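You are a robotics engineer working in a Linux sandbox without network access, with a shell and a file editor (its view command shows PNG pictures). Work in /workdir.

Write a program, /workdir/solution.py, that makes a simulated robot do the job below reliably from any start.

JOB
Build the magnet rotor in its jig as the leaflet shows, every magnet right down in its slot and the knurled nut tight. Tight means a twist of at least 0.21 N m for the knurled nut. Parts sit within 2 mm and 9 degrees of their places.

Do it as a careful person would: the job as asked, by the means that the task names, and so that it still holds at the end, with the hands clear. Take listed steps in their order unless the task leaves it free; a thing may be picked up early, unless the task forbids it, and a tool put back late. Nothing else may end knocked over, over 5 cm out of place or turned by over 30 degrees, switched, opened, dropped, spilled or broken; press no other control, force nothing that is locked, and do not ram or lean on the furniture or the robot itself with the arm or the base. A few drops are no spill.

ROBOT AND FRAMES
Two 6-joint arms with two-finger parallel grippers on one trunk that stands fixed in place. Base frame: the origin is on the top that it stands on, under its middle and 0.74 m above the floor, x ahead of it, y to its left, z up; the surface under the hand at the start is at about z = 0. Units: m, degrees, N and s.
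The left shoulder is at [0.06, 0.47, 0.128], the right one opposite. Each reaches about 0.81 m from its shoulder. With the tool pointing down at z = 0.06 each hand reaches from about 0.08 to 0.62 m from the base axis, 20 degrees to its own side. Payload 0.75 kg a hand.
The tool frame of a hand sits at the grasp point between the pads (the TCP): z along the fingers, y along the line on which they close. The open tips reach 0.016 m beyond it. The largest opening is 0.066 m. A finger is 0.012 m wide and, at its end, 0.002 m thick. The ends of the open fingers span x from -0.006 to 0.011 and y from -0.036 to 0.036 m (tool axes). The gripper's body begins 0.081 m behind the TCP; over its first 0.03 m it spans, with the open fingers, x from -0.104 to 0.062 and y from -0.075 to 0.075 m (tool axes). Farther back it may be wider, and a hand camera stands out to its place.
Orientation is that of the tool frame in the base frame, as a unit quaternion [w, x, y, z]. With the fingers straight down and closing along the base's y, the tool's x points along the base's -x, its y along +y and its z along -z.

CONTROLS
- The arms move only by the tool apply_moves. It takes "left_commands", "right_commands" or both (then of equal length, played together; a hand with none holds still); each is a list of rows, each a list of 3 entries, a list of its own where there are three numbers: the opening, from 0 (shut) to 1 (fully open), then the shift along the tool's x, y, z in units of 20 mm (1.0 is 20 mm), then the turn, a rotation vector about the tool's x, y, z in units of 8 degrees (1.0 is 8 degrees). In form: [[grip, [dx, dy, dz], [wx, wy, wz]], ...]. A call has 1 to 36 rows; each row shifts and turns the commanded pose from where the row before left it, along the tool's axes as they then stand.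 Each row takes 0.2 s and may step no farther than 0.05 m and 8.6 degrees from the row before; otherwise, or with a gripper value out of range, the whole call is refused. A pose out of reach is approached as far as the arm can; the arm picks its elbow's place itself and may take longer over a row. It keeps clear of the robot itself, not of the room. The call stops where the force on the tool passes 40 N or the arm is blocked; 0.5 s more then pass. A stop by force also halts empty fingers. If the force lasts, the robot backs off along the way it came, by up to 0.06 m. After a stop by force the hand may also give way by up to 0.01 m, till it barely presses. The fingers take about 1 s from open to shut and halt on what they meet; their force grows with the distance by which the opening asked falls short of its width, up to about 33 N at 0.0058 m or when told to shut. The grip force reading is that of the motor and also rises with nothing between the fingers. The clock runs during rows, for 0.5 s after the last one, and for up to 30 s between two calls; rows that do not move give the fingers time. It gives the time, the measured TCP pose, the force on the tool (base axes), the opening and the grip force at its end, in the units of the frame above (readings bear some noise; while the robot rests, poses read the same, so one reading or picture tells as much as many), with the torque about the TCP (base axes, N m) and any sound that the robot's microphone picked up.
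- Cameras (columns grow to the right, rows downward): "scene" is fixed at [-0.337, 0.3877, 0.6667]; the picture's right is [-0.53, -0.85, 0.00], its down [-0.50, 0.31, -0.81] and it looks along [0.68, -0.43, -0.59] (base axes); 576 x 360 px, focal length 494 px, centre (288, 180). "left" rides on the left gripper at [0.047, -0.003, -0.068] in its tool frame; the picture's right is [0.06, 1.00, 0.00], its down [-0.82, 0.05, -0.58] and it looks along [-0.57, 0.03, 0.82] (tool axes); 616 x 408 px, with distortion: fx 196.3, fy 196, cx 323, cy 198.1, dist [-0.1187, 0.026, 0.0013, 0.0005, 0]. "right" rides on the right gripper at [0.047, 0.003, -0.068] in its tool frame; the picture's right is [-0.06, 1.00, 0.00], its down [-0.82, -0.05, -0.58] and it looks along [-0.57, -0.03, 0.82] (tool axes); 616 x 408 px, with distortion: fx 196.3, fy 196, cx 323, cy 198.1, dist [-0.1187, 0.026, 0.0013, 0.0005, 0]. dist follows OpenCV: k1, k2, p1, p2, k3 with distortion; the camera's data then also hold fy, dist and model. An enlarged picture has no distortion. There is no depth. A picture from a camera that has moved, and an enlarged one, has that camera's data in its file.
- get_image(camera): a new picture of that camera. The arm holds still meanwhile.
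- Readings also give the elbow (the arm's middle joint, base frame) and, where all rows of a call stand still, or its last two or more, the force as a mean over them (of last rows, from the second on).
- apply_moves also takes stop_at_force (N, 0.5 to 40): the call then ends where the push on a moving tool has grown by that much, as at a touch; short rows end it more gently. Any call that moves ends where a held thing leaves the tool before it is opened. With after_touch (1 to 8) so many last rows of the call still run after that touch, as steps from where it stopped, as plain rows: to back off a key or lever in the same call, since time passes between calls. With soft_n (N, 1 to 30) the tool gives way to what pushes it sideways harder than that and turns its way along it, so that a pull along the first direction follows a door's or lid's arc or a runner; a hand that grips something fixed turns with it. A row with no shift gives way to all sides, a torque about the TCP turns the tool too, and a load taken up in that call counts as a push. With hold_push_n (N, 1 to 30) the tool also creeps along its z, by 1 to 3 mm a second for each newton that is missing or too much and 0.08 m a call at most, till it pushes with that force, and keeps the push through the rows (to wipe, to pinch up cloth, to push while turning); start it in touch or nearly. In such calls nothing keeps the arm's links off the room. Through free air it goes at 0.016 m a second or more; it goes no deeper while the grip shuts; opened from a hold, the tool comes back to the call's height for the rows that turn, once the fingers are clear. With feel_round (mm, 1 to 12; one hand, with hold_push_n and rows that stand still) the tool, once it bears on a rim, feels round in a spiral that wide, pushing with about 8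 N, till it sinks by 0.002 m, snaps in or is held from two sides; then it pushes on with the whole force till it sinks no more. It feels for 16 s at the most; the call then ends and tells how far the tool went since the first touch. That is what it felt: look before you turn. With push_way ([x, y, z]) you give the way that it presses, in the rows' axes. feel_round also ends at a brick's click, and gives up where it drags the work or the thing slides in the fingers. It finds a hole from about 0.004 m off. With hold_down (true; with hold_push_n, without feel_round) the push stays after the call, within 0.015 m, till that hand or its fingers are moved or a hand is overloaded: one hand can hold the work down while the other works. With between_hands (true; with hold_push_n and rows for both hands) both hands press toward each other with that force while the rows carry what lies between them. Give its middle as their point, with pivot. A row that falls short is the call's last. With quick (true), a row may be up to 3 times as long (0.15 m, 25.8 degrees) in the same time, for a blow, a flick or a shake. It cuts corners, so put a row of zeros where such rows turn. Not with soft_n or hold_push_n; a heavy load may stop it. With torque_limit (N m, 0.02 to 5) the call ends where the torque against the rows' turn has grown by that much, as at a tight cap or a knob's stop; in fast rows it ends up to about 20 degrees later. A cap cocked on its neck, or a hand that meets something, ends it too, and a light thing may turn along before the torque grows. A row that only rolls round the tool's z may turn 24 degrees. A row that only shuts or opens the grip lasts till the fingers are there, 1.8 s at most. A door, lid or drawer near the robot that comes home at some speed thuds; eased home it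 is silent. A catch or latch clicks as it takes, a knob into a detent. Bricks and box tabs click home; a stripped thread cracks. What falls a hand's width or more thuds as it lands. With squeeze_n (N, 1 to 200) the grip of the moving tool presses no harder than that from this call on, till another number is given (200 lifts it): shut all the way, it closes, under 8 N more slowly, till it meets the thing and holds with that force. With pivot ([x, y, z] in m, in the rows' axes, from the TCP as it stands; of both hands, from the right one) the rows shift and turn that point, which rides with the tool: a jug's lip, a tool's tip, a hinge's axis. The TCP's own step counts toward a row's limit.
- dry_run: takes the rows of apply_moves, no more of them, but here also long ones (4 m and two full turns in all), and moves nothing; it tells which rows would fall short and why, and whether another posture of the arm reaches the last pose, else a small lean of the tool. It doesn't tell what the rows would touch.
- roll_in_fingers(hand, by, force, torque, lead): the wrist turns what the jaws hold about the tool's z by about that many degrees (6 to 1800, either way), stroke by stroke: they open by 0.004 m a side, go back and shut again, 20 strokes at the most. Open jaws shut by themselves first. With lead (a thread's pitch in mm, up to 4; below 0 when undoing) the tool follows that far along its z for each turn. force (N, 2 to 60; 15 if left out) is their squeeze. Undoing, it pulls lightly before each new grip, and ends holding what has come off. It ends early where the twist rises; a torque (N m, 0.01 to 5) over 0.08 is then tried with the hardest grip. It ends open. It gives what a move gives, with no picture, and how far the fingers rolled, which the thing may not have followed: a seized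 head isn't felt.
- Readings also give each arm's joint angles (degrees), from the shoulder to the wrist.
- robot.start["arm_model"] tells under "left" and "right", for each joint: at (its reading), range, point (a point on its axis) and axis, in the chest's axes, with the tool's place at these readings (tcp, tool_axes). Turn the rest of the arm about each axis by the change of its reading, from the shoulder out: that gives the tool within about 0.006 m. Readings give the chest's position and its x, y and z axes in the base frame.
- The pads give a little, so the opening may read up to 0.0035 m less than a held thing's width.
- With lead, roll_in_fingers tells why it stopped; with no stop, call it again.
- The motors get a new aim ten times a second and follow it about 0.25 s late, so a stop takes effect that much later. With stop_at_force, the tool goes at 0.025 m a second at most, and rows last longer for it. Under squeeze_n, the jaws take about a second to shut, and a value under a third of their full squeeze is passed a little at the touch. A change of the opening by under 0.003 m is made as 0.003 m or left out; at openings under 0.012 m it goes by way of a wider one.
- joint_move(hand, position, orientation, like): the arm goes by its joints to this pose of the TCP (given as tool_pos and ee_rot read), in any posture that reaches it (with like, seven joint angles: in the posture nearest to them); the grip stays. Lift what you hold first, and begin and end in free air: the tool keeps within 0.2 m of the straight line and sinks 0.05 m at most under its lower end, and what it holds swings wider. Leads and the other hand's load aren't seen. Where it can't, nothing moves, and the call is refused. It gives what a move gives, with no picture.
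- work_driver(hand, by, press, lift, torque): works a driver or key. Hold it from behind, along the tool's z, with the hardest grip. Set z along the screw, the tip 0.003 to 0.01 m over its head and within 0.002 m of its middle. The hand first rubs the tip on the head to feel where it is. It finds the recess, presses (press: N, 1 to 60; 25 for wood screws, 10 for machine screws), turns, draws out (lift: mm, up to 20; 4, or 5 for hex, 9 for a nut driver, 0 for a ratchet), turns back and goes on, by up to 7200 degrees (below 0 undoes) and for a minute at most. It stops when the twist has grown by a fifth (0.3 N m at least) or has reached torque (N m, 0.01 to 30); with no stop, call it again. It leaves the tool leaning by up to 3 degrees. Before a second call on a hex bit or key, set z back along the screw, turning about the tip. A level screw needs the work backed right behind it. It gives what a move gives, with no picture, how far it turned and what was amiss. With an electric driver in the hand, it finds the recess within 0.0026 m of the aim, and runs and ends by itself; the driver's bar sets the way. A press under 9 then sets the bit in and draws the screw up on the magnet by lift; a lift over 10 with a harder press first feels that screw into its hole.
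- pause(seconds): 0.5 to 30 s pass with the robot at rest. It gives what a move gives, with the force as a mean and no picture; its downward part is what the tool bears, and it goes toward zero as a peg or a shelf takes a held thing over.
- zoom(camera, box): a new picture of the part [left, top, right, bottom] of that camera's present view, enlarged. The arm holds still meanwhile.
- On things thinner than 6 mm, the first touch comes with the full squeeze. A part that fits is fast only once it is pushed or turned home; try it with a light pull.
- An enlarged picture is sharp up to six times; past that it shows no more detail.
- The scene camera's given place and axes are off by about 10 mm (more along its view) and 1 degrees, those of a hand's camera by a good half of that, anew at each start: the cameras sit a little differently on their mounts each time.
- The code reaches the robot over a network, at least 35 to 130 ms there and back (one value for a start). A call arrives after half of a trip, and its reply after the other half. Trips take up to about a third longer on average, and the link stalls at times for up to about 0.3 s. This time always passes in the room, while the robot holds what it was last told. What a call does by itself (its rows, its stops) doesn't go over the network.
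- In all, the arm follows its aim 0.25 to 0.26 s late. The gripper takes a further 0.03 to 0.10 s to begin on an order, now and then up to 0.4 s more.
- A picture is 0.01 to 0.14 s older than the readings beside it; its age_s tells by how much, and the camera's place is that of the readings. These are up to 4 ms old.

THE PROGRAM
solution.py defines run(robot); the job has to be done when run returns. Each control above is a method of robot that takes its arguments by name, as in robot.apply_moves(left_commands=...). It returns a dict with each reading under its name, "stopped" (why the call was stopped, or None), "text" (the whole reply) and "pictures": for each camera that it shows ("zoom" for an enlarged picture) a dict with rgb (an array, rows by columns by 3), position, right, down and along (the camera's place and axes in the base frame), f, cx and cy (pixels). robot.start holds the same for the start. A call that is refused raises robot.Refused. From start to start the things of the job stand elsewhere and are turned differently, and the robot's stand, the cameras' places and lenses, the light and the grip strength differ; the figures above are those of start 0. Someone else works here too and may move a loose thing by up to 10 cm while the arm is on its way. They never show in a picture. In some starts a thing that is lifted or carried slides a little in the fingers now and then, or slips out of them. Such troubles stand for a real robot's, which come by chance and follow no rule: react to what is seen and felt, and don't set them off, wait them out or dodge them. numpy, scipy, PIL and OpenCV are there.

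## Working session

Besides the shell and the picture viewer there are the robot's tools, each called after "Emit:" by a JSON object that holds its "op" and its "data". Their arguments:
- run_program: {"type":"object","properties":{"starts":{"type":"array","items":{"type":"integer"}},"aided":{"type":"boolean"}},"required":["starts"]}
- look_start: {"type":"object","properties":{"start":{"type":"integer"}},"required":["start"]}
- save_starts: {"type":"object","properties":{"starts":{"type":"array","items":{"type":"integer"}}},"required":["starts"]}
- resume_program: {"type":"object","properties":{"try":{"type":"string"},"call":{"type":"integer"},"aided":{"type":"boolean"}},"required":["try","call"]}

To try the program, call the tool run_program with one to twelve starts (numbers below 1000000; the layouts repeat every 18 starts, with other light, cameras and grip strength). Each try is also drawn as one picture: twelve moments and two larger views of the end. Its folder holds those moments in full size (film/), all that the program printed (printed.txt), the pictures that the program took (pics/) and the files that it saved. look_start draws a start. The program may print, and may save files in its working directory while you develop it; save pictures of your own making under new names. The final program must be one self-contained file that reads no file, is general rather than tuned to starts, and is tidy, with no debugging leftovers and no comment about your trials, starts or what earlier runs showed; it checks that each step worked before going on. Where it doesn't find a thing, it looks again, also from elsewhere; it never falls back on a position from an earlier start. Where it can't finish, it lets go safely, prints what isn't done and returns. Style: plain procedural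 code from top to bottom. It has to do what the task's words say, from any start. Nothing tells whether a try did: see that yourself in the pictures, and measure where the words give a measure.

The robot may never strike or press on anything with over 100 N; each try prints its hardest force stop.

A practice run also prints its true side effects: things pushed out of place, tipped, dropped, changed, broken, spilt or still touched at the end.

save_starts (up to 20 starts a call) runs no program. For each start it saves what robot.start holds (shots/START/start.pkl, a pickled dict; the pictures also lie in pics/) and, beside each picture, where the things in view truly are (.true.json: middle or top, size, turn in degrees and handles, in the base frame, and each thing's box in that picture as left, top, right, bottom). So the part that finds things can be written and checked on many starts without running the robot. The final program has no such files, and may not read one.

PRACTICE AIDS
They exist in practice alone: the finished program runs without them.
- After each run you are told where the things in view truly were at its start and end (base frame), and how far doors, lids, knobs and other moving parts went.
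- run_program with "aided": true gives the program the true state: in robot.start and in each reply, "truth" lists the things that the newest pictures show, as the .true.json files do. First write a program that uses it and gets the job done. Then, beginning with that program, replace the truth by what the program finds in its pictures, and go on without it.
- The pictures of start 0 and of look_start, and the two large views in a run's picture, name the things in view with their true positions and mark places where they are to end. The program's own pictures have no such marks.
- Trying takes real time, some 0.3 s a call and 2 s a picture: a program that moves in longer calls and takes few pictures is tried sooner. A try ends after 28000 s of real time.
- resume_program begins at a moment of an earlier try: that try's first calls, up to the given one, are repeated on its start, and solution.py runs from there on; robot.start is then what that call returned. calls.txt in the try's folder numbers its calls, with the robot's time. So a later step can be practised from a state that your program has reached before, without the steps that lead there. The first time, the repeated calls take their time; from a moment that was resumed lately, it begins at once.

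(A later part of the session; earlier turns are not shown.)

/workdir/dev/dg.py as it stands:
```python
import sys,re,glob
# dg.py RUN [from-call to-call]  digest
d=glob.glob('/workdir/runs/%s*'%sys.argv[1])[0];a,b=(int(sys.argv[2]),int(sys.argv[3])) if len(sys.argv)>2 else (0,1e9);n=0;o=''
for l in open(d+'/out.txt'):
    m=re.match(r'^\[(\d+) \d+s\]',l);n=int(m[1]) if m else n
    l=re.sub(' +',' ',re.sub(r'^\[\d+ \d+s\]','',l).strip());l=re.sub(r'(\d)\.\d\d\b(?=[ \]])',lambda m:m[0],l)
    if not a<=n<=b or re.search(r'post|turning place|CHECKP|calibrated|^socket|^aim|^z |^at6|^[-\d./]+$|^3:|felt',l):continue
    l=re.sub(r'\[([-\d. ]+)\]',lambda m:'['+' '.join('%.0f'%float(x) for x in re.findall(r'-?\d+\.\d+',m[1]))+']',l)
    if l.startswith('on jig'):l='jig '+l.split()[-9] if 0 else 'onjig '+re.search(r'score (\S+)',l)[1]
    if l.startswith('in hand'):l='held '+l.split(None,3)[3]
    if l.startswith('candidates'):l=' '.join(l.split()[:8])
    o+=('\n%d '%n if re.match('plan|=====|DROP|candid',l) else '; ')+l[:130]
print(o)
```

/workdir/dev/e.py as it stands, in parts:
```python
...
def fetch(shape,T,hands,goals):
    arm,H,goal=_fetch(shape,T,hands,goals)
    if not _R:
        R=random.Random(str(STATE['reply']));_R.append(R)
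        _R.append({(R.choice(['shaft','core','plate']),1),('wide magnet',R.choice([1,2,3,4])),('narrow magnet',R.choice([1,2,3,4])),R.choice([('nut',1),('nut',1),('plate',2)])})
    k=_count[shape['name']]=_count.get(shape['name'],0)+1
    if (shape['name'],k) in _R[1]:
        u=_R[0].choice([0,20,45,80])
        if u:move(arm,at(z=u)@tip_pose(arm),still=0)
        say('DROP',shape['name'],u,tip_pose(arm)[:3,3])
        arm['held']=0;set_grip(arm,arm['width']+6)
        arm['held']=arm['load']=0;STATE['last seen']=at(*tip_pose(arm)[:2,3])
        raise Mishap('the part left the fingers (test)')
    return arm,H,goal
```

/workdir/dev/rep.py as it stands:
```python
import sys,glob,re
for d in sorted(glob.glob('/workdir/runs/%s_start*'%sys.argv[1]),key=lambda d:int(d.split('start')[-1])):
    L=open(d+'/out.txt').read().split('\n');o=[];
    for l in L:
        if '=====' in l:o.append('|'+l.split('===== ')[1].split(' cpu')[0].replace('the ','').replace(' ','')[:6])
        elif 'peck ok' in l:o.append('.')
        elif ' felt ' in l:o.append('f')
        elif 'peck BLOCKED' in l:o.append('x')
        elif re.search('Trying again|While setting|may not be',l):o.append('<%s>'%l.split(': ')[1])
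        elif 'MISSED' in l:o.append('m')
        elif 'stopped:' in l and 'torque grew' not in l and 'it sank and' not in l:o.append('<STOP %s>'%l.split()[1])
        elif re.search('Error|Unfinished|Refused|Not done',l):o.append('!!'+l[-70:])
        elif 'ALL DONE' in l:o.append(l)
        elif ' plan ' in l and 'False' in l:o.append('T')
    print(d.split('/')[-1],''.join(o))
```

Emit:
{"op": "run_program", "data": {"starts": [296,297,298,300,303,304,305,290]}}

```text
start 296: the program ran to its end; ended at 1847 s after 930 calls; force stops 3, the hardest at 46 N; side effects: none; picture: runs/061_start296/film.png
truly, at the start (base frame, m): rotor shaft middle [0.365, -0.015, 0.042], turned -88.0 degrees; brass end plate middle [0.35, 0.309, 0.018], turned -90.0 degrees; brass end plate middle [0.35, 0.221, 0.018], turned -90.0 degrees; slotted rotor core middle [0.168, 0.063, 0.015], turned 110.0 degrees; wide magnet middle [0.343, -0.109, 0.019], turned -90.0 degrees; wide magnet middle [0.343, -0.153, 0.019], turned -90.0 degrees; wide magnet middle [0.343, -0.197, 0.019], turned -90.0 degrees; wide magnet middle [0.343, -0.241, 0.019], turned -90.0 degrees; narrow magnet middle [0.283, -0.109, 0.019], turned -90.0 degrees; narrow magnet middle [0.283, -0.153, 0.019], turned -90.0 degrees; narrow magnet middle [0.283, -0.197, 0.019], turned -90.0 degrees; narrow magnet middle [0.283, -0.241, 0.019], turned -90.0 degrees; knurled nut middle [0.267, 0.338, 0.008], turned 112.0 degrees; leaflet middle [0.606, -0.039, 0.133], turned -85.0 degrees
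truly, at the end (base frame, m): 
    raise Unfinished("a " + shape["name"] + " isn't in its slot")
<run_path>.Unfinished: a wide magnet isn't in its slot

start 297: the program ran to its end; ended at 1916 s after 1017 calls; force stops 0; side effects: none; picture: runs/061_start297/film.png
truly, at the start (base frame, m): rotor shaft middle [0.126, -0.036, 0.042], turned 27.0 degrees; brass end plate middle [0.35, 0.309, 0.018], turned -90.0 degrees; brass end plate middle [0.35, 0.221, 0.018], turned -90.0 degrees; slotted rotor core middle [0.266, 0.421, 0.015], turned 22.0 degrees; wide magnet middle [0.343, -0.109, 0.019], turned -90.0 degrees; wide magnet middle [0.343, -0.153, 0.019], turned -90.0 degrees; wide magnet middle [0.343, -0.197, 0.019], turned -90.0 degrees; wide magnet middle [0.343, -0.241, 0.019], turned -90.0 degrees; narrow magnet middle [0.283, -0.109, 0.019], turned -90.0 degrees; narrow magnet middle [0.283, -0.153, 0.019], turned -90.0 degrees; narrow magnet middle [0.283, -0.197, 0.019], turned -90.0 degrees; narrow magnet middle [0.283, -0.241, 0.019], turned -90.0 degrees; knurled nut middle [0.213, 0.133, 0.008], turned -127.0 degrees; leaflet middle [0.507, 0.138, 0.133], turned -89.0 degrees
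truly, at the end (base frame, m): rotor shaft middle [0.285, 0.05, 0.05], turned 88.0 degrees; brass end plate middle [0.285, 0.05, 0.072], turned 177.0 degrees; brass end plate middle [0.285, 0.05, 0.038], turned 56.0 degrees; slotted rotor core middle [0.285, 0.05, 0.055], turned -96.0 degrees; wide magnet middle [0.283, 0.036, 0.055], turned -6.0 degrees; wide magnet middle [0.299, 0.048, 0.055], turned -96.0 degrees; wide magnet middle [0.287, 0.064, 0.055], turned -6.0 degrees; wide magnet middle [0.271, 0.051, 0.055], turned -96.0 degrees; narrow magnet middle [0.282, 0.028, 0.055], turned 174.0 degrees; narrow magnet middle [0.307, 0.048, 0.055], turned -95.0 degrees; narrow magnet middle [0.287, 0.072, 0.055], turned 174.0 degrees; narrow magnet middle [0.263, 0.053, 0.055], turned -96.0 degrees; knurled nut middle [0.285, 0.05, 0.082], turned -125.0 degrees; leaflet middle [0.507, 0.138, 0.133], turned -89.0 degrees
CHECKPOINT s8 call 1012 t 1909.0
[1017 1916s] ALL DONE

start 298: the program ran to its end; ended at 1869 s after 955 calls; force stops 1, the hardest at 40 N; side effects: none; picture: runs/061_start298/film.png
truly, at the start (base frame, m): rotor shaft middle [0.375, 0.001, 0.042], turned 45.0 degrees; brass end plate middle [0.35, 0.309, 0.018], turned -90.0 degrees; brass end plate middle [0.35, 0.221, 0.018], turned -90.0 degrees; slotted rotor core middle [0.117, 0.088, 0.015], turned 94.0 degrees; wide magnet middle [0.343, -0.109, 0.019], turned -90.0 degrees; wide magnet middle [0.343, -0.153, 0.019], turned -90.0 degrees; wide magnet middle [0.343, -0.197, 0.019], turned -90.0 degrees; wide magnet middle [0.343, -0.241, 0.019], turned -90.0 degrees; narrow magnet middle [0.283, -0.109, 0.019], turned -90.0 degrees; narrow magnet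 middle [0.283, -0.153, 0.019], turned -90.0 degrees; narrow magnet middle [0.283, -0.197, 0.019], turned -90.0 degrees; narrow magnet middle [0.283, -0.241, 0.019], turned -90.0 degrees; knurled nut middle [0.261, 0.124, 0.008], turned -69.0 degrees; leaflet middle [0.561, 0.049, 0.133], turned -87.0 degrees
truly, at the end (base frame, m): rotor shaft middle [0.285, 0.05, 0.05], turned 90.0 degrees; brass end plate middle [0.285, 0.05, 0.038], turned -91.0 degrees; brass end plate middle [0.35, 0.221, 0.018], turned -90.0 degrees; slotted rotor core middle [0.285, 0.05, 0.055], turned -91.0 degrees; wide magnet middle [0.285, 0.036, 0.055], turned -1.0 degrees; wide magnet middle [0.299, 0.05, 0.055], turned 89.0 degrees; wide magnet middle [0.285, 0.064, 0.055], turned -1.0 degrees; wide magnet middle [0.271, 0.05, 0.055], turned -91.0 degrees; narrow magnet middle [0.285, 0.027, 0.055], turned 0.0 degrees; narrow magnet middle [0.308, 0.049, 0.055], turned 89.0 degrees; narrow magnet middle [0.298, 0.044, 0.073], turned 179.0 degrees; narrow magnet middle [0.283, -0.241, 0.019], turned -90.0 degrees; knurled nut middle [0.261, 0.124, 0.008], turned -69.0 degrees
    raise Unfinished("the " + shape["name"] + " lies out of reach")
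<run_path>.Unfinished: the narrow magnet lies out of reach

start 300: the program ran to its end; ended at 2490 s after 1248 calls; force stops 0; side effects: none; picture: runs/061_start300/film.png
truly, at the start (base frame, m): rotor shaft middle [0.143, 0.366, 0.042], turned 66.0 degrees; brass end plate middle [0.3, 0.309, 0.018], turned -90.0 degrees; brass end plate middle [0.3, 0.221, 0.018], turned -90.0 degrees; slotted rotor core middle [0.36, 0.009, 0.015], turned 51.0 degrees; wide magnet middle [0.293, -0.109, 0.019], turned -90.0 degrees; wide magnet middle [0.293, -0.153, 0.019], turned -90.0 degrees; wide magnet middle [0.293, -0.197, 0.019], turned -90.0 degrees; wide magnet middle [0.293, -0.241, 0.019], turned -90.0 degrees; narrow magnet middle [0.233, -0.109, 0.019], turned -90.0 degrees; narrow magnet middle [0.233, -0.153, 0.019], turned -90.0 degrees; narrow magnet middle [0.233, -0.197, 0.019], turned -90.0 degrees; narrow magnet middle [0.233, -0.241, 0.019], turned -90.0 degrees; knurled nut middle [0.174, 0.109, 0.008], turned 18.0 degrees; leaflet middle [0.541, 0.079, 0.133], turned -86.0 degrees
truly, at the end (base frame, m): rotor shaft middle [0.235, 0.05, 0.05], turned 89.0 degrees; brass end plate middle [0.235, 0.05, 0.072], turned -80.0 degrees; brass end plate middle [0.235, 0.05, 0.038], turned 86.0 degrees; slotted rotor core middle [0.235, 0.05, 0.055], turned 86.0 degrees; wide magnet middle [0.234, 0.036, 0.055], turned -4.0 degrees; wide magnet middle [0.249, 0.049, 0.055], turned 86.0 degrees; wide magnet middle [0.236, 0.064, 0.055], turned -4.0 degrees; wide magnet middle [0.221, 0.051, 0.055], turned -94.0 degrees; narrow magnet middle [0.233, 0.028, 0.055], turned 176.0 degrees; narrow magnet middle [0.257,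 0.048, 0.055], turned -94.0 degrees; narrow magnet middle [0.237, 0.073, 0.055], turned 176.0 degrees; narrow magnet middle [0.213, 0.052, 0.055], turned 86.0 degrees; knurled nut middle [0.235, 0.05, 0.082], turned 173.0 degrees
CHECKPOINT s8 call 1243 t 2482.7
[1248 2490s] ALL DONE

start 303: the program ran to its end; ended at 1071 s after 537 calls; force stops 0; side effects: none; picture: runs/061_start303/film.png
truly, at the start (base frame, m): rotor shaft middle [0.053, 0.072, 0.042], turned -52.0 degrees; brass end plate middle [0.25, 0.359, 0.018], turned -90.0 degrees; brass end plate middle [0.25, 0.271, 0.018], turned -90.0 degrees; slotted rotor core middle [0.205, 0.483, 0.015], turned 97.0 degrees; wide magnet middle [0.243, -0.059, 0.019], turned -90.0 degrees; wide magnet middle [0.243, -0.103, 0.019], turned -90.0 degrees; wide magnet middle [0.243, -0.147, 0.019], turned -90.0 degrees; wide magnet middle [0.243, -0.191, 0.019], turned -90.0 degrees; narrow magnet middle [0.183, -0.059, 0.019], turned -90.0 degrees; narrow magnet middle [0.183, -0.103, 0.019], turned -90.0 degrees; narrow magnet middle [0.183, -0.147, 0.019], turned -90.0 degrees; narrow magnet middle [0.183, -0.191, 0.019], turned -90.0 degrees; knurled nut middle [0.063, 0.151, 0.008], turned 106.0 degrees; leaflet middle [0.472, 0.18, 0.133], turned -94.0 degrees
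truly, at the end (base frame, m): rotor shaft middle [0.185, 0.1, 0.05], turned -90.0 degrees; brass end plate middle [0.185, 0.1, 0.038], turned -94.0 degrees; brass end plate middle [0.25, 0.271, 0.018], turned -90.0 degrees; slotted rotor core middle [0.185, 0.1, 0.055], turned 90.0 degrees; wide magnet middle [0.328, -0.081, 0.01], turned -133.0 degrees; wide magnet middle [0.243, -0.103, 0.019], turned -90.0 degrees; wide magnet middle [0.243, -0.147, 0.019], turned -90.0 degrees; wide magnet middle [0.243, -0.191, 0.019], turned -90.0 degrees; narrow magnet middle [0.183, -0.059, 0.019], turned -90.0 degrees; narrow magnet middle [0.183, -0.103, 0.019], turned -90.0 degrees; narrow magnet middle [0.183, -0.147, 0.019], turned -90.0 degrees; narrow magnet middle [0.183, -0.191, 0.019], turned -90.0 degrees; knurled nut middle [0.063, 0.151, 0.008], turned 106.0 degrees; leaflet middle [0.472, 0.18, 0.133], turned -94.0 degrees
    raise Unfinished("the " + shape["name"] + " couldn't be turned upright")
<run_path>.Unfinished: the wide magnet couldn't be turned upright

start 304: the program ran to its end; ended at 1976 s after 1053 calls; force stops 0; side effects: none; picture: runs/061_start304/film.png
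truly, at the start (base frame, m): rotor shaft middle [0.382, 0.041, 0.042], turned 90.0 degrees; brass end plate middle [0.35, 0.309, 0.018], turned -90.0 degrees; brass end plate middle [0.35, 0.221, 0.018], turned -90.0 degrees; slotted rotor core middle [0.305, 0.475, 0.015], turned 176.0 degrees; wide magnet middle [0.343, -0.109, 0.019], turned -90.0 degrees; wide magnet middle [0.343, -0.153, 0.019], turned -90.0 degrees; wide magnet middle [0.343, -0.197, 0.019], turned -90.0 degrees; wide magnet middle [0.343, -0.241, 0.019], turned -90.0 degrees; narrow magnet middle [0.283, -0.109, 0.019], turned -90.0 degrees; narrow magnet middle [0.283, -0.153, 0.019], turned -90.0 degrees; narrow magnet middle [0.283, -0.197, 0.019], turned -90.0 degrees; narrow magnet middle [0.283, -0.241, 0.019], turned -90.0 degrees; knurled nut middle [0.18, 0.261, 0.008], turned -170.0 degrees; leaflet middle [0.556, 0.12, 0.133], turned -93.0 degrees
truly, at the end (base frame, m): rotor shaft middle [0.285, 0.05, 0.05], turned -90.0 degrees; brass end plate middle [0.285, 0.05, 0.038], turned -78.0 degrees; brass end plate middle [0.285, 0.05, 0.072], turned 6.0 degrees; slotted rotor core middle [0.285, 0.05, 0.055], turned 86.0 degrees; wide magnet middle [0.284, 0.036, 0.055], turned -4.0 degrees; wide magnet middle [0.299, 0.049, 0.055], turned -93.0 degrees; wide magnet middle [0.286, 0.064, 0.055], turned -4.0 degrees; wide magnet middle [0.271, 0.051, 0.055], turned -94.0 degrees; narrow magnet middle [0.284, 0.027, 0.055], turned -4.0 degrees; narrow magnet middle [0.307, 0.048, 0.055], turned -93.0 degrees; narrow magnet middle [0.287, 0.073, 0.055], turned -4.0 degrees; narrow magnet middle [0.263, 0.052, 0.055], turned -94.0 degrees; knurled nut middle [0.285, 0.05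, 0.082], turned 86.0 degrees
CHECKPOINT s8 call 1048 t 1967.2
[1053 1976s] ALL DONE

start 305: the program ran to its end; ended at 2069 s after 1009 calls; force stops 0; side effects: none; picture: runs/061_start305/film.png
truly, at the start (base frame, m): rotor shaft middle [0.184, 0.376, 0.042], turned -107.0 degrees; brass end plate middle [0.35, 0.309, 0.018], turned -90.0 degrees; brass end plate middle [0.35, 0.221, 0.018], turned -90.0 degrees; slotted rotor core middle [0.353, 0.47, 0.015], turned -151.0 degrees; wide magnet middle [0.343, -0.109, 0.019], turned -90.0 degrees; wide magnet middle [0.343, -0.153, 0.019], turned -90.0 degrees; wide magnet middle [0.343, -0.197, 0.019], turned -90.0 degrees; wide magnet middle [0.343, -0.241, 0.019], turned -90.0 degrees; narrow magnet middle [0.283, -0.109, 0.019], turned -90.0 degrees; narrow magnet middle [0.283, -0.153, 0.019], turned -90.0 degrees; narrow magnet middle [0.283, -0.197, 0.019], turned -90.0 degrees; narrow magnet middle [0.283, -0.241, 0.019], turned -90.0 degrees; knurled nut middle [0.177, 0.286, 0.008], turned 159.0 degrees
truly, at the end (base frame, m): rotor shaft middle [0.285, 0.05, 0.05], turned -92.0 degrees; brass end plate middle [0.285, 0.05, 0.038], turned -93.0 degrees; brass end plate middle [0.285, 0.05, 0.072], turned -12.0 degrees; slotted rotor core middle [0.285, 0.05, 0.055], turned 85.0 degrees; wide magnet middle [0.284, 0.036, 0.055], turned -5.0 degrees; wide magnet middle [0.299, 0.049, 0.055], turned -95.0 degrees; wide magnet middle [0.286, 0.064, 0.055], turned -5.0 degrees; wide magnet middle [0.271, 0.051, 0.055], turned -94.0 degrees; narrow magnet middle [0.283, 0.028, 0.055], turned 175.0 degrees; narrow magnet middle [0.308, 0.048, 0.055], turned -95.0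 degrees; narrow magnet middle [0.287, 0.072, 0.055], turned 175.0 degrees; narrow magnet middle [0.263, 0.052, 0.055], turned -95.0 degrees; knurled nut middle [0.285, 0.05, 0.082], turned 154.0 degrees
CHECKPOINT s8 call 1004 t 2061.7
[1009 2069s] ALL DONE

start 290: the program ran to its end; ended at 2200 s after 1154 calls; force stops 0; side effects: none; picture: runs/061_start290/film.png
truly, at the start (base frame, m): rotor shaft middle [0.226, 0.438, 0.042], turned -162.0 degrees; brass end plate middle [0.3, 0.359, 0.018], turned -90.0 degrees; brass end plate middle [0.3, 0.271, 0.018], turned -90.0 degrees; slotted rotor core middle [0.406, 0.368, 0.015], turned 47.0 degrees; wide magnet middle [0.293, -0.059, 0.019], turned -90.0 degrees; wide magnet middle [0.293, -0.103, 0.019], turned -90.0 degrees; wide magnet middle [0.293, -0.147, 0.019], turned -90.0 degrees; wide magnet middle [0.293, -0.191, 0.019], turned -90.0 degrees; narrow magnet middle [0.233, -0.059, 0.019], turned -90.0 degrees; narrow magnet middle [0.233, -0.103, 0.019], turned -90.0 degrees; narrow magnet middle [0.233, -0.147, 0.019], turned -90.0 degrees; narrow magnet middle [0.233, -0.191, 0.019], turned -90.0 degrees; knurled nut middle [0.244, 0.183, 0.008], turned -175.0 degrees; leaflet middle [0.526, 0.037, 0.133], turned -84.0 degrees
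truly, at the end (base frame, m): rotor shaft middle [0.235, 0.1, 0.05], turned 88.0 degrees; brass end plate middle [0.235, 0.1, 0.072], turned 4.0 degrees; brass end plate middle [0.235, 0.1, 0.038], turned -96.0 degrees; slotted rotor core middle [0.235, 0.1, 0.055], turned 84.0 degrees; wide magnet middle [0.233, 0.086, 0.055], turned -6.0 degrees; wide magnet middle [0.249, 0.099, 0.055], turned 84.0 degrees; wide magnet middle [0.236, 0.114, 0.055], turned -6.0 degrees; wide magnet middle [0.221, 0.102, 0.055], turned -96.0 degrees; narrow magnet middle [0.232, 0.078, 0.055], turned 174.0 degrees; narrow magnet middle [0.257, 0.098, 0.055], turned -96.0 degrees; narrow magnet middle [0.237, 0.122, 0.055], turned 174.0 degrees; narrow magnet middle [0.213, 0.102, 0.055], turned -96.0 degrees; knurled nut middle [0.235, 0.1, 0.082], turned -150.0 degrees
CHECKPOINT s8 call 1149 t 2192.6
[1154 2200s] ALL DONE
```

```bash
cd /workdir/dev; python rep.py 061 | sed 's/the part left the fingers (test)/DROP/g; s/the fingers didn.t get round the/NR/g; s/ magnet//g' | cut -c1-520
```

```text
061_start290 |findin|shaft.|lowerp.|core<DROP>.|widema.<DROP>T<NR wide>TT.f.x.|narrowf.<DROP>T<the hand didn't get to the narrow><NR narrow>T...|upperp<DROP>fxfxfxfxfx.|nut.|tighte[1154 2200s] ALL DONE
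061_start296 |findin|shaft.|lowerp<DROP><DROP>.|core.|widemaff.f.<DROP>T<NR wide>T<STOP 453><NR wide>T<the fingers missed the wide>Tf.<the wide isn't where it was>TT<the hand didn't get to the bare spot><the hand didn't get to the bare spot><STOP 744><NR wide><STOP 840><NR wide><NR wide><NR wide>!!    raise Unfinished("a " + shape["name"] + " isn't in its slot")!!<run_path>.Unfinished: a wide isn't in its slot
061_start297 |findin|shaft.|lowerpfx<STOP 182><the part left the fingers>.|core<DROP>T.|widema<DROP>T..f.f.|narrowf.<DROP>T..f.|upperp.|nut<DROP>.|tighte[1017 1916s] ALL DONE
061_start298 |findin|shaftxxxx.|lowerp.|core<DROP>f.|widemaf.<DROP>T..f.|narrowf.<DROP><STOP 675>.!!    raise Unfinished("the " + shape["name"] + " lies out of reach")!!<run_path>.Unfinished: the narrow lies out of reach
061_start300 |findin|shaftT.|lowerp.|core<DROP>.|widema.<DROP>T..f.|narrow...<DROP>T<the narrow isn't where it was>T.|upperp.|nutT<the nut isn't where it was>TT<DROP>TT.|tighte[1248 2490s] ALL DONE
061_start303 |findin|shaftTxx.|lowerp<DROP>.|coref.|widema<DROP>TTTTTT!!ise Unfinished("the " + shape["name"] + " couldn't be turned upright")!!<run_path>.Unfinished: the wide couldn't be turned upright
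061_start304 |findin|shaft.|lowerp.|core<DROP>.|widema.f..<DROP><the wide sits askew in the fingers>fxf.fxf.|narrowf..<DROP>..|upperp<DROP>.|nutx.|tightemmm[1053 1976s] ALL DONE
061_start305 |findin|shaftT<DROP>TT.|lowerp.|core.|widemaf.<DROP>Tf...|narrowf.<DROP>Tf.f.f.|upperpf.|nut<DROP>.|tighte[1009 2069s] ALL DONE
```

```bash
cd /workdir/dev; for s in 296 303; do n=$(grep "DROP wide" /workdir/runs/061_start$s/out.txt | sed 's/^\[\([0-9]*\).*/\1/'); python dg.py 061_start$s $n 2000 | sed 's/ magnet//g; s/\[call \([0-9]*\) apply_moves stopped: stopped in row [0-9]* ([a-z]* hand): \(.\{18\}\)[^;]*;[^;]*;/[\1 \2];/g' | cut -c1-460 | head -24; done; n=$(grep "DROP narrow" /workdir/runs/061_start298/out.txt | sed 's/^\[\([0-9]*\).*/\1/'); python dg.py 061_start298 $n 2000 | sed 's/ magnet//g; s/\[call \([0-9]*\) apply_moves stopped: stopped in row [0-9]* ([a-z]* hand): \(.\{18\}\)[^;]*;[^;]*;/[\1 \2];/g' | cut -c1-620 | head -20
```

```text
392 DROP wide 0 [348 -193 52]; Trying again: the part left the fingers (test); slot 0.05 0 0; confirm wide [335 -217 18] tilt 72 score 0.79 share 0.49; confirm wide [335 -220 16] tilt 90 score 1.19 share 0.90
416 plan wide right False cost 35.8 w 18.9 [21 10 -109 332 -228 17] [-5 20 30 97 -76 3]; Trying again: the fingers didn't get round the wide; slot 0.05 0 0; confirm wide [335 -220 16] tilt 90 score 1.19 share 0.95
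444 plan wide right False cost 36.5 w 18.9 [10 -19 69 332 -227 16] [5 -20 30 83 -84 3]; [453 the force on the t]; slot 0.05 0 0; confirm wide [335 -220 15] tilt 90 score 1.18 share 0.89
472 plan wide right False cost 43.7 w 18.9 [-7 -10 -111 332 -229 15] [3 -10 30 98 -75 2]; shut [-0 -1 -2] w 0.0; Trying again: the fingers missed the wide; slot 0.05 0 0; confirm wide [344 -224 16] tilt 90 score 1.26 share 0.97
503 plan wide right False cost 39.6 w 18.9 [-5 3 71 346 -216 15] [-1 5 30 98 -76 1]; shut [0 1 0] w 17.8; held 1.00 [-0 2 0 -0 -0 0]; confirm wide [91 -81 4] tilt 90 score 1.21 share 1.00
530 plan wide right True cost 36.5 w 18.9 [-58 -15 -140 97 -78 5] [35 35 -85 286 64 61]; shut [0 0 -0] w 17.8; held 0.76 [-1 0 -0 0 -1 0]; [566 it sank and bears ]; peck ok; slot 0.51 0 0
573 plan wide right True cost 11.4 w 18.9 [0 -25 0 346 -236 25] [0 -25 0 273 52 61]; Trying again: the wide isn't where it was; slot 0.06 0 0; confirm wide [367 -219 28] tilt 31 score 0.52 share 0.39
602 candidates wide 0.90(388,-231,3 t90) 0.62(545,58,22 t60) 0.61(530,-184,35; confirm wide [390 -233 2] tilt 89 score 1.12 share 0.91
606 plan wide right False cost 21.0 w 18.9 [3 -26 25 399 -229 4] [7 -24 30 99 -75 3]; shut [-1 0 -1] w 17.8; held 1.00 [-2 1 1 0 -0 0]; confirm wide [90 -80 4] tilt 90 score 1.24 share 1.00
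635 plan wide right False cost 39.4 w 18.9 [38 11 -145 84 -84 4] [16 -59 27 89 -80 22]; shut [0 -0 0] w 17.8; Trying again: the hand didn't get to the bare spot; While setting down: the hand didn't get to the bare spot; slot 0.05 0 0; confirm wide [105 -90 34] tilt 49 score 0.67 share 0.41; confirm wide [117 -102 31] tilt 49 score 0.44 share 0.36
681 candidates wide 0.62(278,-152,30 t30) 0.62(241,-117,25 t30) 0.59(280,-197,30; confirm wide [274 -167 35] tilt 65 score 0.59 share 0.25; confirm wide [288 -148 18] tilt 59 score 0.79 share 0.43; confirm wide [249 -113 10] tilt 30 score 0.71 share 0.84
730 candidates wide 0.89(268,-205,14 t90) 0.80(267,-205,15 t90) 0.67(272,-205,17; confirm wide [268 -205 18] tilt 90 score 1.20 share 0.84
735 plan wide right True cost 17.0 w 18.9 [37 34 -87 267 -212 20] [0 -45 0 270 52 61]; [744 the force on the t]; held 0.28 [1 -8 -1 -4 1 -12]; slot 0.06 0 0; confirm wide [74 -62 19] tilt 44 score 0.13 share 0.13
781 candidates wide 0.60(31,71,27 t30) 0.58(29,85,24 t60) 0.55(249,307,20; confirm wide [7 51 6] tilt 33 score 0.39 share 0.37; confirm wide [14 61 42] tilt 0 score 0.21 share 0.37
826 candidates wide 0.96(268,-205,15 t90) 0.92(268,-207,15 t90) 0.68(554,678,10; confirm wide [268 -206 17] tilt 90 score 1.22 share 0.81
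831 plan wide right True cost 27.1 w 18.9 [38 33 -86 268 -213 20] [0 -45 0 270 52 61]; [840 the force on the t]; slot 0.05 0 0; confirm wide [268 -206 16] tilt 90 score 1.20 share 0.74
861 plan wide right True cost 29.4 w 18.9 [-35 35 82 268 -199 18] [0 -45 0 270 52 61]; Trying again: the fingers didn't get round the wide; slot 0.06 0 0; confirm wide [268 -206 16] tilt 90 score 1.21 share 0.90
893 plan wide right True cost 35.5 w 18.9 [-33 30 83 269 -199 18] [0 -50 0 270 52 62]; Trying again: the fingers didn't get round the wide; slot 0.07 0 0; confirm wide [268 -206 16] tilt 90 score 1.21 share 0.92; Traceback (most recent call last):; File "solution.py", line 1851, in run; step(*arguments);checkpoint('s%d'%i); ~~~~^^^^^^^^^^^^; File "solution.py", line 1668, in fill_slots; fill_slot(shape, rz(yaw) @ at(radius) @ rz(90), STATE["waiting"].pop(0

328 DROP wide 45 [244 -60 92]; Trying again: the part left the fingers (test); slot 0.05 0 0; confirm wide [249 -62 21] tilt 59 score 0.52 share 0.31
354 candidates wide 0.94(254,67,12 t90) 0.67(375,49,28 t0) 0.62(382,50,28; confirm wide [258 70 9] tilt 89 score 1.22 share 0.92
359 plan wide right False cost 33.4 w 4.8 [21 20 -95 257 62 7] [-26 15 118 326 -73 7]; shut [-0 0 -1] w 4.0; held 0.88 [0 3 -0 -1 -0 3]; confirm wide [330 -80 9] tilt 90 score 1.24 share 1.00
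389 plan wide right False cost 49.0 w 4.8 [-30 19 116 335 -89 7] [-31 18 117 335 -89 7]; shut [-0 -1 -1] w 4.0; held 0.75 [0 -10 -0 -4 -0 3]; confirm wide [330 -80 10] tilt 90 score 1.23 share 0.98
420 plan wide right False cost 49.0 w 4.8 [-30 18 117 326 -74 7] [-31 18 117 326 -74 7]; shut [1 -1 -1] w 4.0; held 0.94 [0 13 -0 -0 -0 3]; confirm wide [329 -79 10] tilt 91 score 1.23 share 0.81
448 plan wide right False cost 48.9 w 4.8 [-30 18 117 325 -72 7] [-31 18 117 326 -74 7]; shut [0 -1 -1] w 4.0; held 0.97 [1 1 -0 -1 0 1]; confirm wide [330 -80 11] tilt 91 score 1.22 share 0.99
476 plan wide right False cost 49.0 w 4.8 [-30 18 117 326 -74 7] [-31 18 117 326 -74 7]; shut [-0 0 2] w 4.0; held 0.92 [-0 -0 0 -1 0 0]; confirm wide [330 -79 9] tilt 90 score 1.22 share 0.99
504 plan wide right False cost 49.0 w 4.8 [-31 19 117 336 -88 7] [-31 18 117 335 -89 7]; shut [0 -0 -1] w 4.0; held 0.89 [0 -3 1 -3 0 4]; confirm wide [330 -80 9] tilt 90 score 1.23 share 1.00; Traceback (most recent call last):; File "solution.py", line 1851, in run; step(*arguments);checkpoint('s%d'%i); ~~~~^^^^^^^^^^^^; File "solution.py", line 1668, in fill_slots; fill_slot(shape, rz(yaw) @ at(radius) @ rz(90), STATE["waiting"].pop(0)); ~~~~~~~~~^^^^^^

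638 DROP narrow 20 [286 -153 76]; Trying again: the part left the fingers (test); slot 0.05 0 0; confirm narrow [288 -177 24] tilt 37 score 0.79 share 0.49; confirm narrow [292 -182 20] tilt 90 score 1.05 share 0.65
662 plan narrow right True cost 32.4 w 4.8 [34 35 -79 292 -188 18] [35 -35 85 309 52 61]; [675 the force on the t]; held 0.98 [1 0 1 -0 -0 -0]; peck ok; slot 0.41 29 10; 24:-0.2,-1.3,-1.7 19:-2.2,-1.4,-2.5 14:0.2,0.2,1.6 9:-1.8,-1.0,-3.8 4:-0.1,-0.2,-1.8 -1:0.5,0.6,3.0 socket 0.84 -1.6,0.5,-0.7,1.8 ; slot 0.53 14 4; slot 0.45 11 8; confirm narrow [260 36 105] tilt 72 score 0.60 share 0.59; confirm narrow [278 57 84] tilt 22 score 0.77 share 0.54; confirm narrow [265 28 9] tilt 95 score 0.69 share 0.46; confirm narrow [249 41 1] tilt 93 score 0.91 share 0.47
752 candidates narrow 0.61(313,-67,25 t60) 0.61(313,-54,30 t60) 0.60(245,-127,19; confirm narrow [319 -80 11] tilt 89 score 0.65 share 0.57; confirm narrow [320 -76 3] tilt 104 score 0.57 share 0.50; confirm narrow [320 -80 9] tilt 91 score 0.66 share 0.83
802 candidates narrow 0.64(351,220,19 t30) 0.58(219,208,12 t60) 0.55(328,678,9; confirm narrow [349 217 25] tilt 47 score 0.76 share 0.41; confirm narrow [218 195 17] tilt 90 score 0.47 share 0.51; confirm narrow [335 686 2] tilt 90 score 0.53 share 0.71
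853 candidates narrow 0.72(353,220,15 t30) 0.54(482,-17,27 t30) 0.54(472,135,20; confirm narrow [348 224 25] tilt 35 score 0.71 share 0.44; confirm narrow [472 -42 19] tilt 67 score 0.83 share 0.76; confirm narrow [474 -64 16] tilt 79 score 0.84 share 0.72; confirm narrow [473 157 27] tilt 58 score 1.11 share 0.56; confirm narrow [474 156 26] tilt 64 score 1.08 share 0.53; confirm narrow [462 43 6] tilt 60 score 0.76 share 0.47; confirm narrow [458 67 8] tilt 67 score 0.73 share 0.39
921 candidates narrow 0.60(248,160,15 t60) 0.54(353,220,15 t30) 0.54(261,123,12; confirm narrow [268 153 11] tilt 90 score 0.55 share 0.61; confirm narrow [354 226 13] tilt 37 score 0.74 share 0.41; confirm narrow [261 127 8] tilt 96 score 0.56 share 0.38; confirm narrow [474 155 26] tilt 59 score 1.02 share 0.32; confirm narrow [473 156 27] tilt 61 score 1.05 share 0.49; confirm narrow [474 156 26] tilt 55 score 1.08 share 0.51; confirm narrow [477 157 23] tilt 87 score 0.91 share 0.64; Traceback (most recent call last):; File "solution.py", line 1851, in run; step(*arguments);checkpoint('s%d'%i); ~~~~^^^^^^^^^^
```

```bash
cd /workdir/dev; f(){ awk "/===== $2/,/===== $3/" /workdir/runs/061_start$1/out.txt | grep -v "^  .call\|candidates\|CHECKP\|post\|^ *1\.[0-9][0-9]/" | tr -s ' ' | cut -c1-170; echo; }; f 290 "the upper plate" "the nut" | tail -32; f 297 "the lower plate" "the core"; f 298 "the shaft" "the lower"; f 304 tightening ZZZ | head -24
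```

```text
[871 1544s] on jig plate score 0.61 share 0.50 [ 2.17 -1.03 0.00 0.09 -0.03 -0.56]
[875 1554s] confirm plate [301.07 357.59 17.55] tilt 1 score 1.30 share 0.91
[875 1554s] plan plate left True cost 1.3 w 58.0 [ -4.63 4.27 93.51 301.09 357.29 15.33] [ 7.20 0.94 -164.95 235.56 99.15 68.51]
 at6 0.9
[886 1576s] shut [ 0.64 0.19 0.90] w 57.0
[892 1592s] in hand plate 0.93 [ -0.25 -0.32 -0.52 0.02 -0.04 -1.04]
 aim 0.3,0.1 21:-0.0,0.8,0.8 17:-0.0,0.3,-0.8 12:-0.3,0.5,-0.4 6:0.0,-0.3,-0.8 -1:0.8,-1.0,4.1
[901 1618s] felt [ -0.37 -0.14 2.92]
[901 1618s] peck BLOCKED
[907 1626s] in hand plate 0.91 [ 0.10 -3.43 0.37 -0.48 -0.02 -0.14]
 aim -0.7,0.4 aim 0.2,-0.5 21:-0.1,-0.4,0.8 17:-0.2,0.7,0.1 12:-0.2,0.6,0.2 6:-0.2,0.5,0.0 -1:0.6,-0.9,4.0
[919 1656s] felt [ -0.77 -0.03 3.36]
[919 1656s] peck BLOCKED
[925 1664s] in hand plate 0.90 [ 0.20 -0.95 0.79 -0.06 0.04 0.06]
 aim -0.1,0.3 21:0.2,-0.5,-0.6 17:-0.5,0.2,-1.7 12:-0.4,-0.2,-0.9 6:-0.6,0.2,-0.7 -1:-0.1,-1.2,4.1
[934 1690s] felt [ -1.33 -1.27 2.88]
[934 1690s] peck BLOCKED
[940 1698s] in hand plate 0.94 [ -0.09 0.10 -0.40 0.01 -0.00 -0.06]
 aim 0.4,0.5 aim -1.5,-0.2 aim -0.5,0.1 21:-0.4,0.6,0.4 17:-0.6,1.1,-0.5 12:-0.5,0.1,0.8 6:-0.4,0.5,0.3 -1:0.0,-0.9,4.2
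[955 1732s] felt [ -1.73 0.71 3.38]
[955 1732s] peck BLOCKED
[961 1740s] in hand plate 0.90 [ -0.10 0.69 -1.18 0.09 -0.02 -0.11]
 aim 0.1,0.1 21:0.2,-0.2,-0.9 17:1.0,-0.3,-1.7 12:-0.5,-0.0,-1.1 6:0.1,-0.3,-0.1 -1:-0.5,-0.2,4.8
[970 1767s] felt [ -3.76 0.00 3.83]
[970 1767s] peck BLOCKED
[976 1774s] in hand plate 0.89 [ -0.48 -0.02 -2.55 0.61 0.01 0.72]
 aim -0.3,0.6 aim -1.7,0.6 aim -1.3,-0.5 aim 0.2,-0.4 21:-0.4,-0.1,-1.1 17:0.0,0.3,-0.6 12:-0.2,-0.6,-0.0 6:0.1,-0.6,-0.2 -1:0.4,-0.7,3.6
[993 1794s] peck ok
 z -0.5
[1000 1808s] on jig plate score 1.14 share 0.68 [ -0.52 -0.29 -0.00 0.39 0.03 0.38]
[1000 1808s] ===== the nut cpu 174

[146 272s] ===== the lower plate cpu 27
[150 281s] confirm plate [345.83 219.98 18.89] tilt 0 score 1.26 share 0.81
[150 281s] plan plate left True cost 3.8 w 58.0 [ -0.01 0.00 -90.00 345.83 219.98 15.00] [ -0.00 -0.00 -89.97 280.69 49.71 34.50]
 at6 1.6
[162 308s] shut [ 0.53 -0.76 0.94] w 57.4
[167 316s] in hand plate 0.89 [ -0.22 -0.99 -0.26 0.38 0.06 -0.42]
 aim -1.0,-0.8 aim 0.4,-0.3 55:0.7,-0.9,1.5 51:0.8,-1.1,1.5 46:0.3,-1.6,1.1 40:0.7,-2.2,0.9 34:0.5,-1.8,2.0 29:0.6,-1.9,3.3 24:0.6,-2.5,7.4
[181 343s] felt [ -1.47 -6.19 15.99]
[181 343s] peck BLOCKED
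Trying again: the part left the fingers
 z 9.0
[191 360s] on jig plate score 0.20 share 0.13 [ 1.25 0.25 -0.00 -1.56 -1.24 9.49]
[195 370s] confirm plate [281.74 60.87 28.16] tilt 40 score 0.29 share 0.21
[205 393s] confirm plate [195.94 179.44 12.24] tilt 21 score 1.24 share 0.67
[205 393s] plan plate left True cost 3.2 w 58.0 [-30.47 -2.81 168.71 196.99 179.46 9.21] [ -0.00 -0.00 -89.97 280.69 49.71 34.50]
 at6 0.9
[218 423s] shut [ -0.32 0.39 -0.73] w 57.1
[223 432s] in hand plate 0.83 [ -0.44 -1.05 0.02 -0.01 0.01 -0.31]
 aim -0.2,-0.5 aim 0.1,-0.0 55:0.6,-0.4,-1.0 51:0.4,-0.4,2.6 46:0.6,0.3,-0.8 40:0.1,1.1,-0.8 34:0.2,0.6,-0.2 29:0.2,0.6,-0.7 24:0.1,0.7,-0.3 18:0.1,-0.0,1.0 12:0.1,0.2,-0
[241 454s] peck ok
 z -0.5
[248 466s] on jig plate score 1.17 share 0.67 [ 0.08 0.41 0.00 -0.19 0.12 0.24]
[248 466s] ===== the core cpu 43

[99 172s] ===== the shaft cpu 10
[103 192s] confirm shaft [376.15 -0.04 42.50] tilt 0 score 0.88 share 0.81
[103 192s] plan shaft right True cost 3.9 w 10.7 [ 9.53 -23.77 43.06 377.07 0.84 35.28] [ 19.62 -19.60 88.48 286.14 50.92 43.28]
 at6 0.8
[115 215s] shut [ 0.79 -0.26 -0.07] w 9.9
 socket 0.96 0.1,-0.2,-0.1,0.3 socket 0.99 0.1,0.2,-0.7,1.2 0.79/0.76/0.75
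[123 228s] in hand shaft 0.81 [ -0.15 0.79 0.01 0.58 0.23 -0.64]
 aim 1.2,-1.2 aim 1.6,-1.3 aim 1.7,0.2 aim 0.2,-0.5 18:0.9,-0.1,1.4 14:0.7,0.9,5.4
[137 246s] peck BLOCKED
 socket 0.98 -0.0,0.2,0.1,0.1 socket 0.98 0.0,0.5,-1.0,1.2 0.82/0.79/0.77
[141 248s] in hand shaft 0.81 [ 0.07 1.41 -0.01 0.15 -0.05 -0.04]
 aim -0.8,0.3 aim 0.4,-1.6 aim 1.5,0.1 aim -1.4,0.3 18:-1.2,1.3,2.2 14:-0.9,2.3,6.3
[155 267s] peck BLOCKED
 socket 0.99 -0.0,-0.0,0.2,-0.0 socket 0.98 0.1,0.7,-0.8,1.3 0.81/0.81/0.77
[159 270s] in hand shaft 0.81 [ 0.19 0.62 -0.02 0.05 -0.04 0.03]
 aim -1.1,-0.1 aim -1.1,0.1 aim -0.7,-0.0 18:-0.6,0.4,1.5 14:-0.4,0.8,5.4
[170 284s] peck BLOCKED
 socket 0.98 -0.1,0.2,0.3,0.3 socket 0.98 0.1,0.6,-1.0,1.1 0.82/0.79/0.78
[174 287s] in hand shaft 0.77 [ 0.08 0.87 -0.01 0.06 0.00 -0.11]
 aim -1.7,0.3 aim -0.9,0.8 aim 1.4,0.5 aim -0.1,0.1 18:0.1,1.2,1.5 14:-0.1,1.4,5.4
[188 305s] peck BLOCKED
 socket 0.98 -0.0,0.1,0.4,-0.1 socket 0.98 0.1,0.5,-0.6,1.1 0.78/0.75/0.74
[192 308s] in hand shaft 0.76 [ 0.16 0.46 -0.02 0.09 0.00 0.15]
 aim -0.3,-0.3 18:-0.3,0.1,2.0 14:-0.3,0.9,1.6 9:-0.5,0.7,1.5 4:-0.6,0.7,2.1 -2:-0.6,0.9,3.2
[200 319s] peck ok
 z -1.0
[208 337s] on jig shaft score 0.48 share 0.84 [ 0.02 0.01 -0.80 -0.18 -0.35 0.42]
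[208 337s] ===== the lower plate cpu 31

[921 1646s] ===== tightening the nut cpu 194
[928 1659s] nut grip [ -3.05 -1.35 0.01] [ -1.58 -1.17 -0.26] q5 147 w 28.6
[929 1665s] turned 229 height 82.0 True [0.17, 0.16, 0.04]
[934 1679s] nut grip [ -1.86 -0.87 -0.64] [ -1.33 -0.44 -0.73] q5 147 w 28.7
[935 1685s] turned 229 height 81.1 True [-0.16, -0.18, 0.02]
[940 1698s] nut grip [ -1.45 -1.49 1.53] [ -0.59 -1.28 1.75] q5 147 w 28.7
[941 1706s] turned 229 height 80.1 True [0.09, 0.01, 0.03]
[946 1720s] nut grip [ -1.45 -0.96 -1.40] [ -0.71 -0.23 -1.51] q5 147 w 28.7
[947 1726s] turned 229 height 79.2 True [-0.18, 0.0, 0.05]
[951 1738s] nut grip MISSED [ -2.69 0.75 -4.80]
[958 1747s] nut grip [ -2.48 -1.22 -1.48] [ -0.83 -1.67 -1.54] q5 146 w 28.7
[959 1753s] turned 229 height 78.2 True [0.23, 0.16, 0.04]
[964 1767s] nut grip [ -2.20 -1.07 -2.54] [ -0.55 -0.22 -3.64] q5 147 w 28.7
[965 1773s] turned 229 height 77.3 True [0.09, -0.05, 0.02]
[969 1786s] nut grip MISSED [ -1.81 -1.65 -4.18]
[976 1795s] nut grip [ -2.18 -1.31 -0.07] [ -0.94 -0.39 0.03] q5 146 w 28.7
[977 1802s] turned 229 height 76.3 True [-0.09, -0.09, 0.04]
[981 1814s] nut grip MISSED [ -2.40 0.37 -5.24]
[988 1823s] nut grip [ -2.92 -1.16 -1.24] [ -0.65 -0.22 -1.33] q5 147 w 28.6
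[989 1829s] turned 229 height 75.4 True [-0.19, 0.01, 0.04]
[994 1842s] nut grip [ -1.18 -1.25 -1.34] [ -0.62 -0.86 -2.22] q5 146 w 28.7
[995 1849s] turned 229 height 74.4 True [0.15, 0.02, 0.05]
[1000 1862s] nut grip [ -0.91 -2.08 1.52] [ -0.47 -1.99 1.04] q5 147 w 28.7
[1001 1868s] turned 128 height 73.9 False [0.13, 0.17, -0.07]
```

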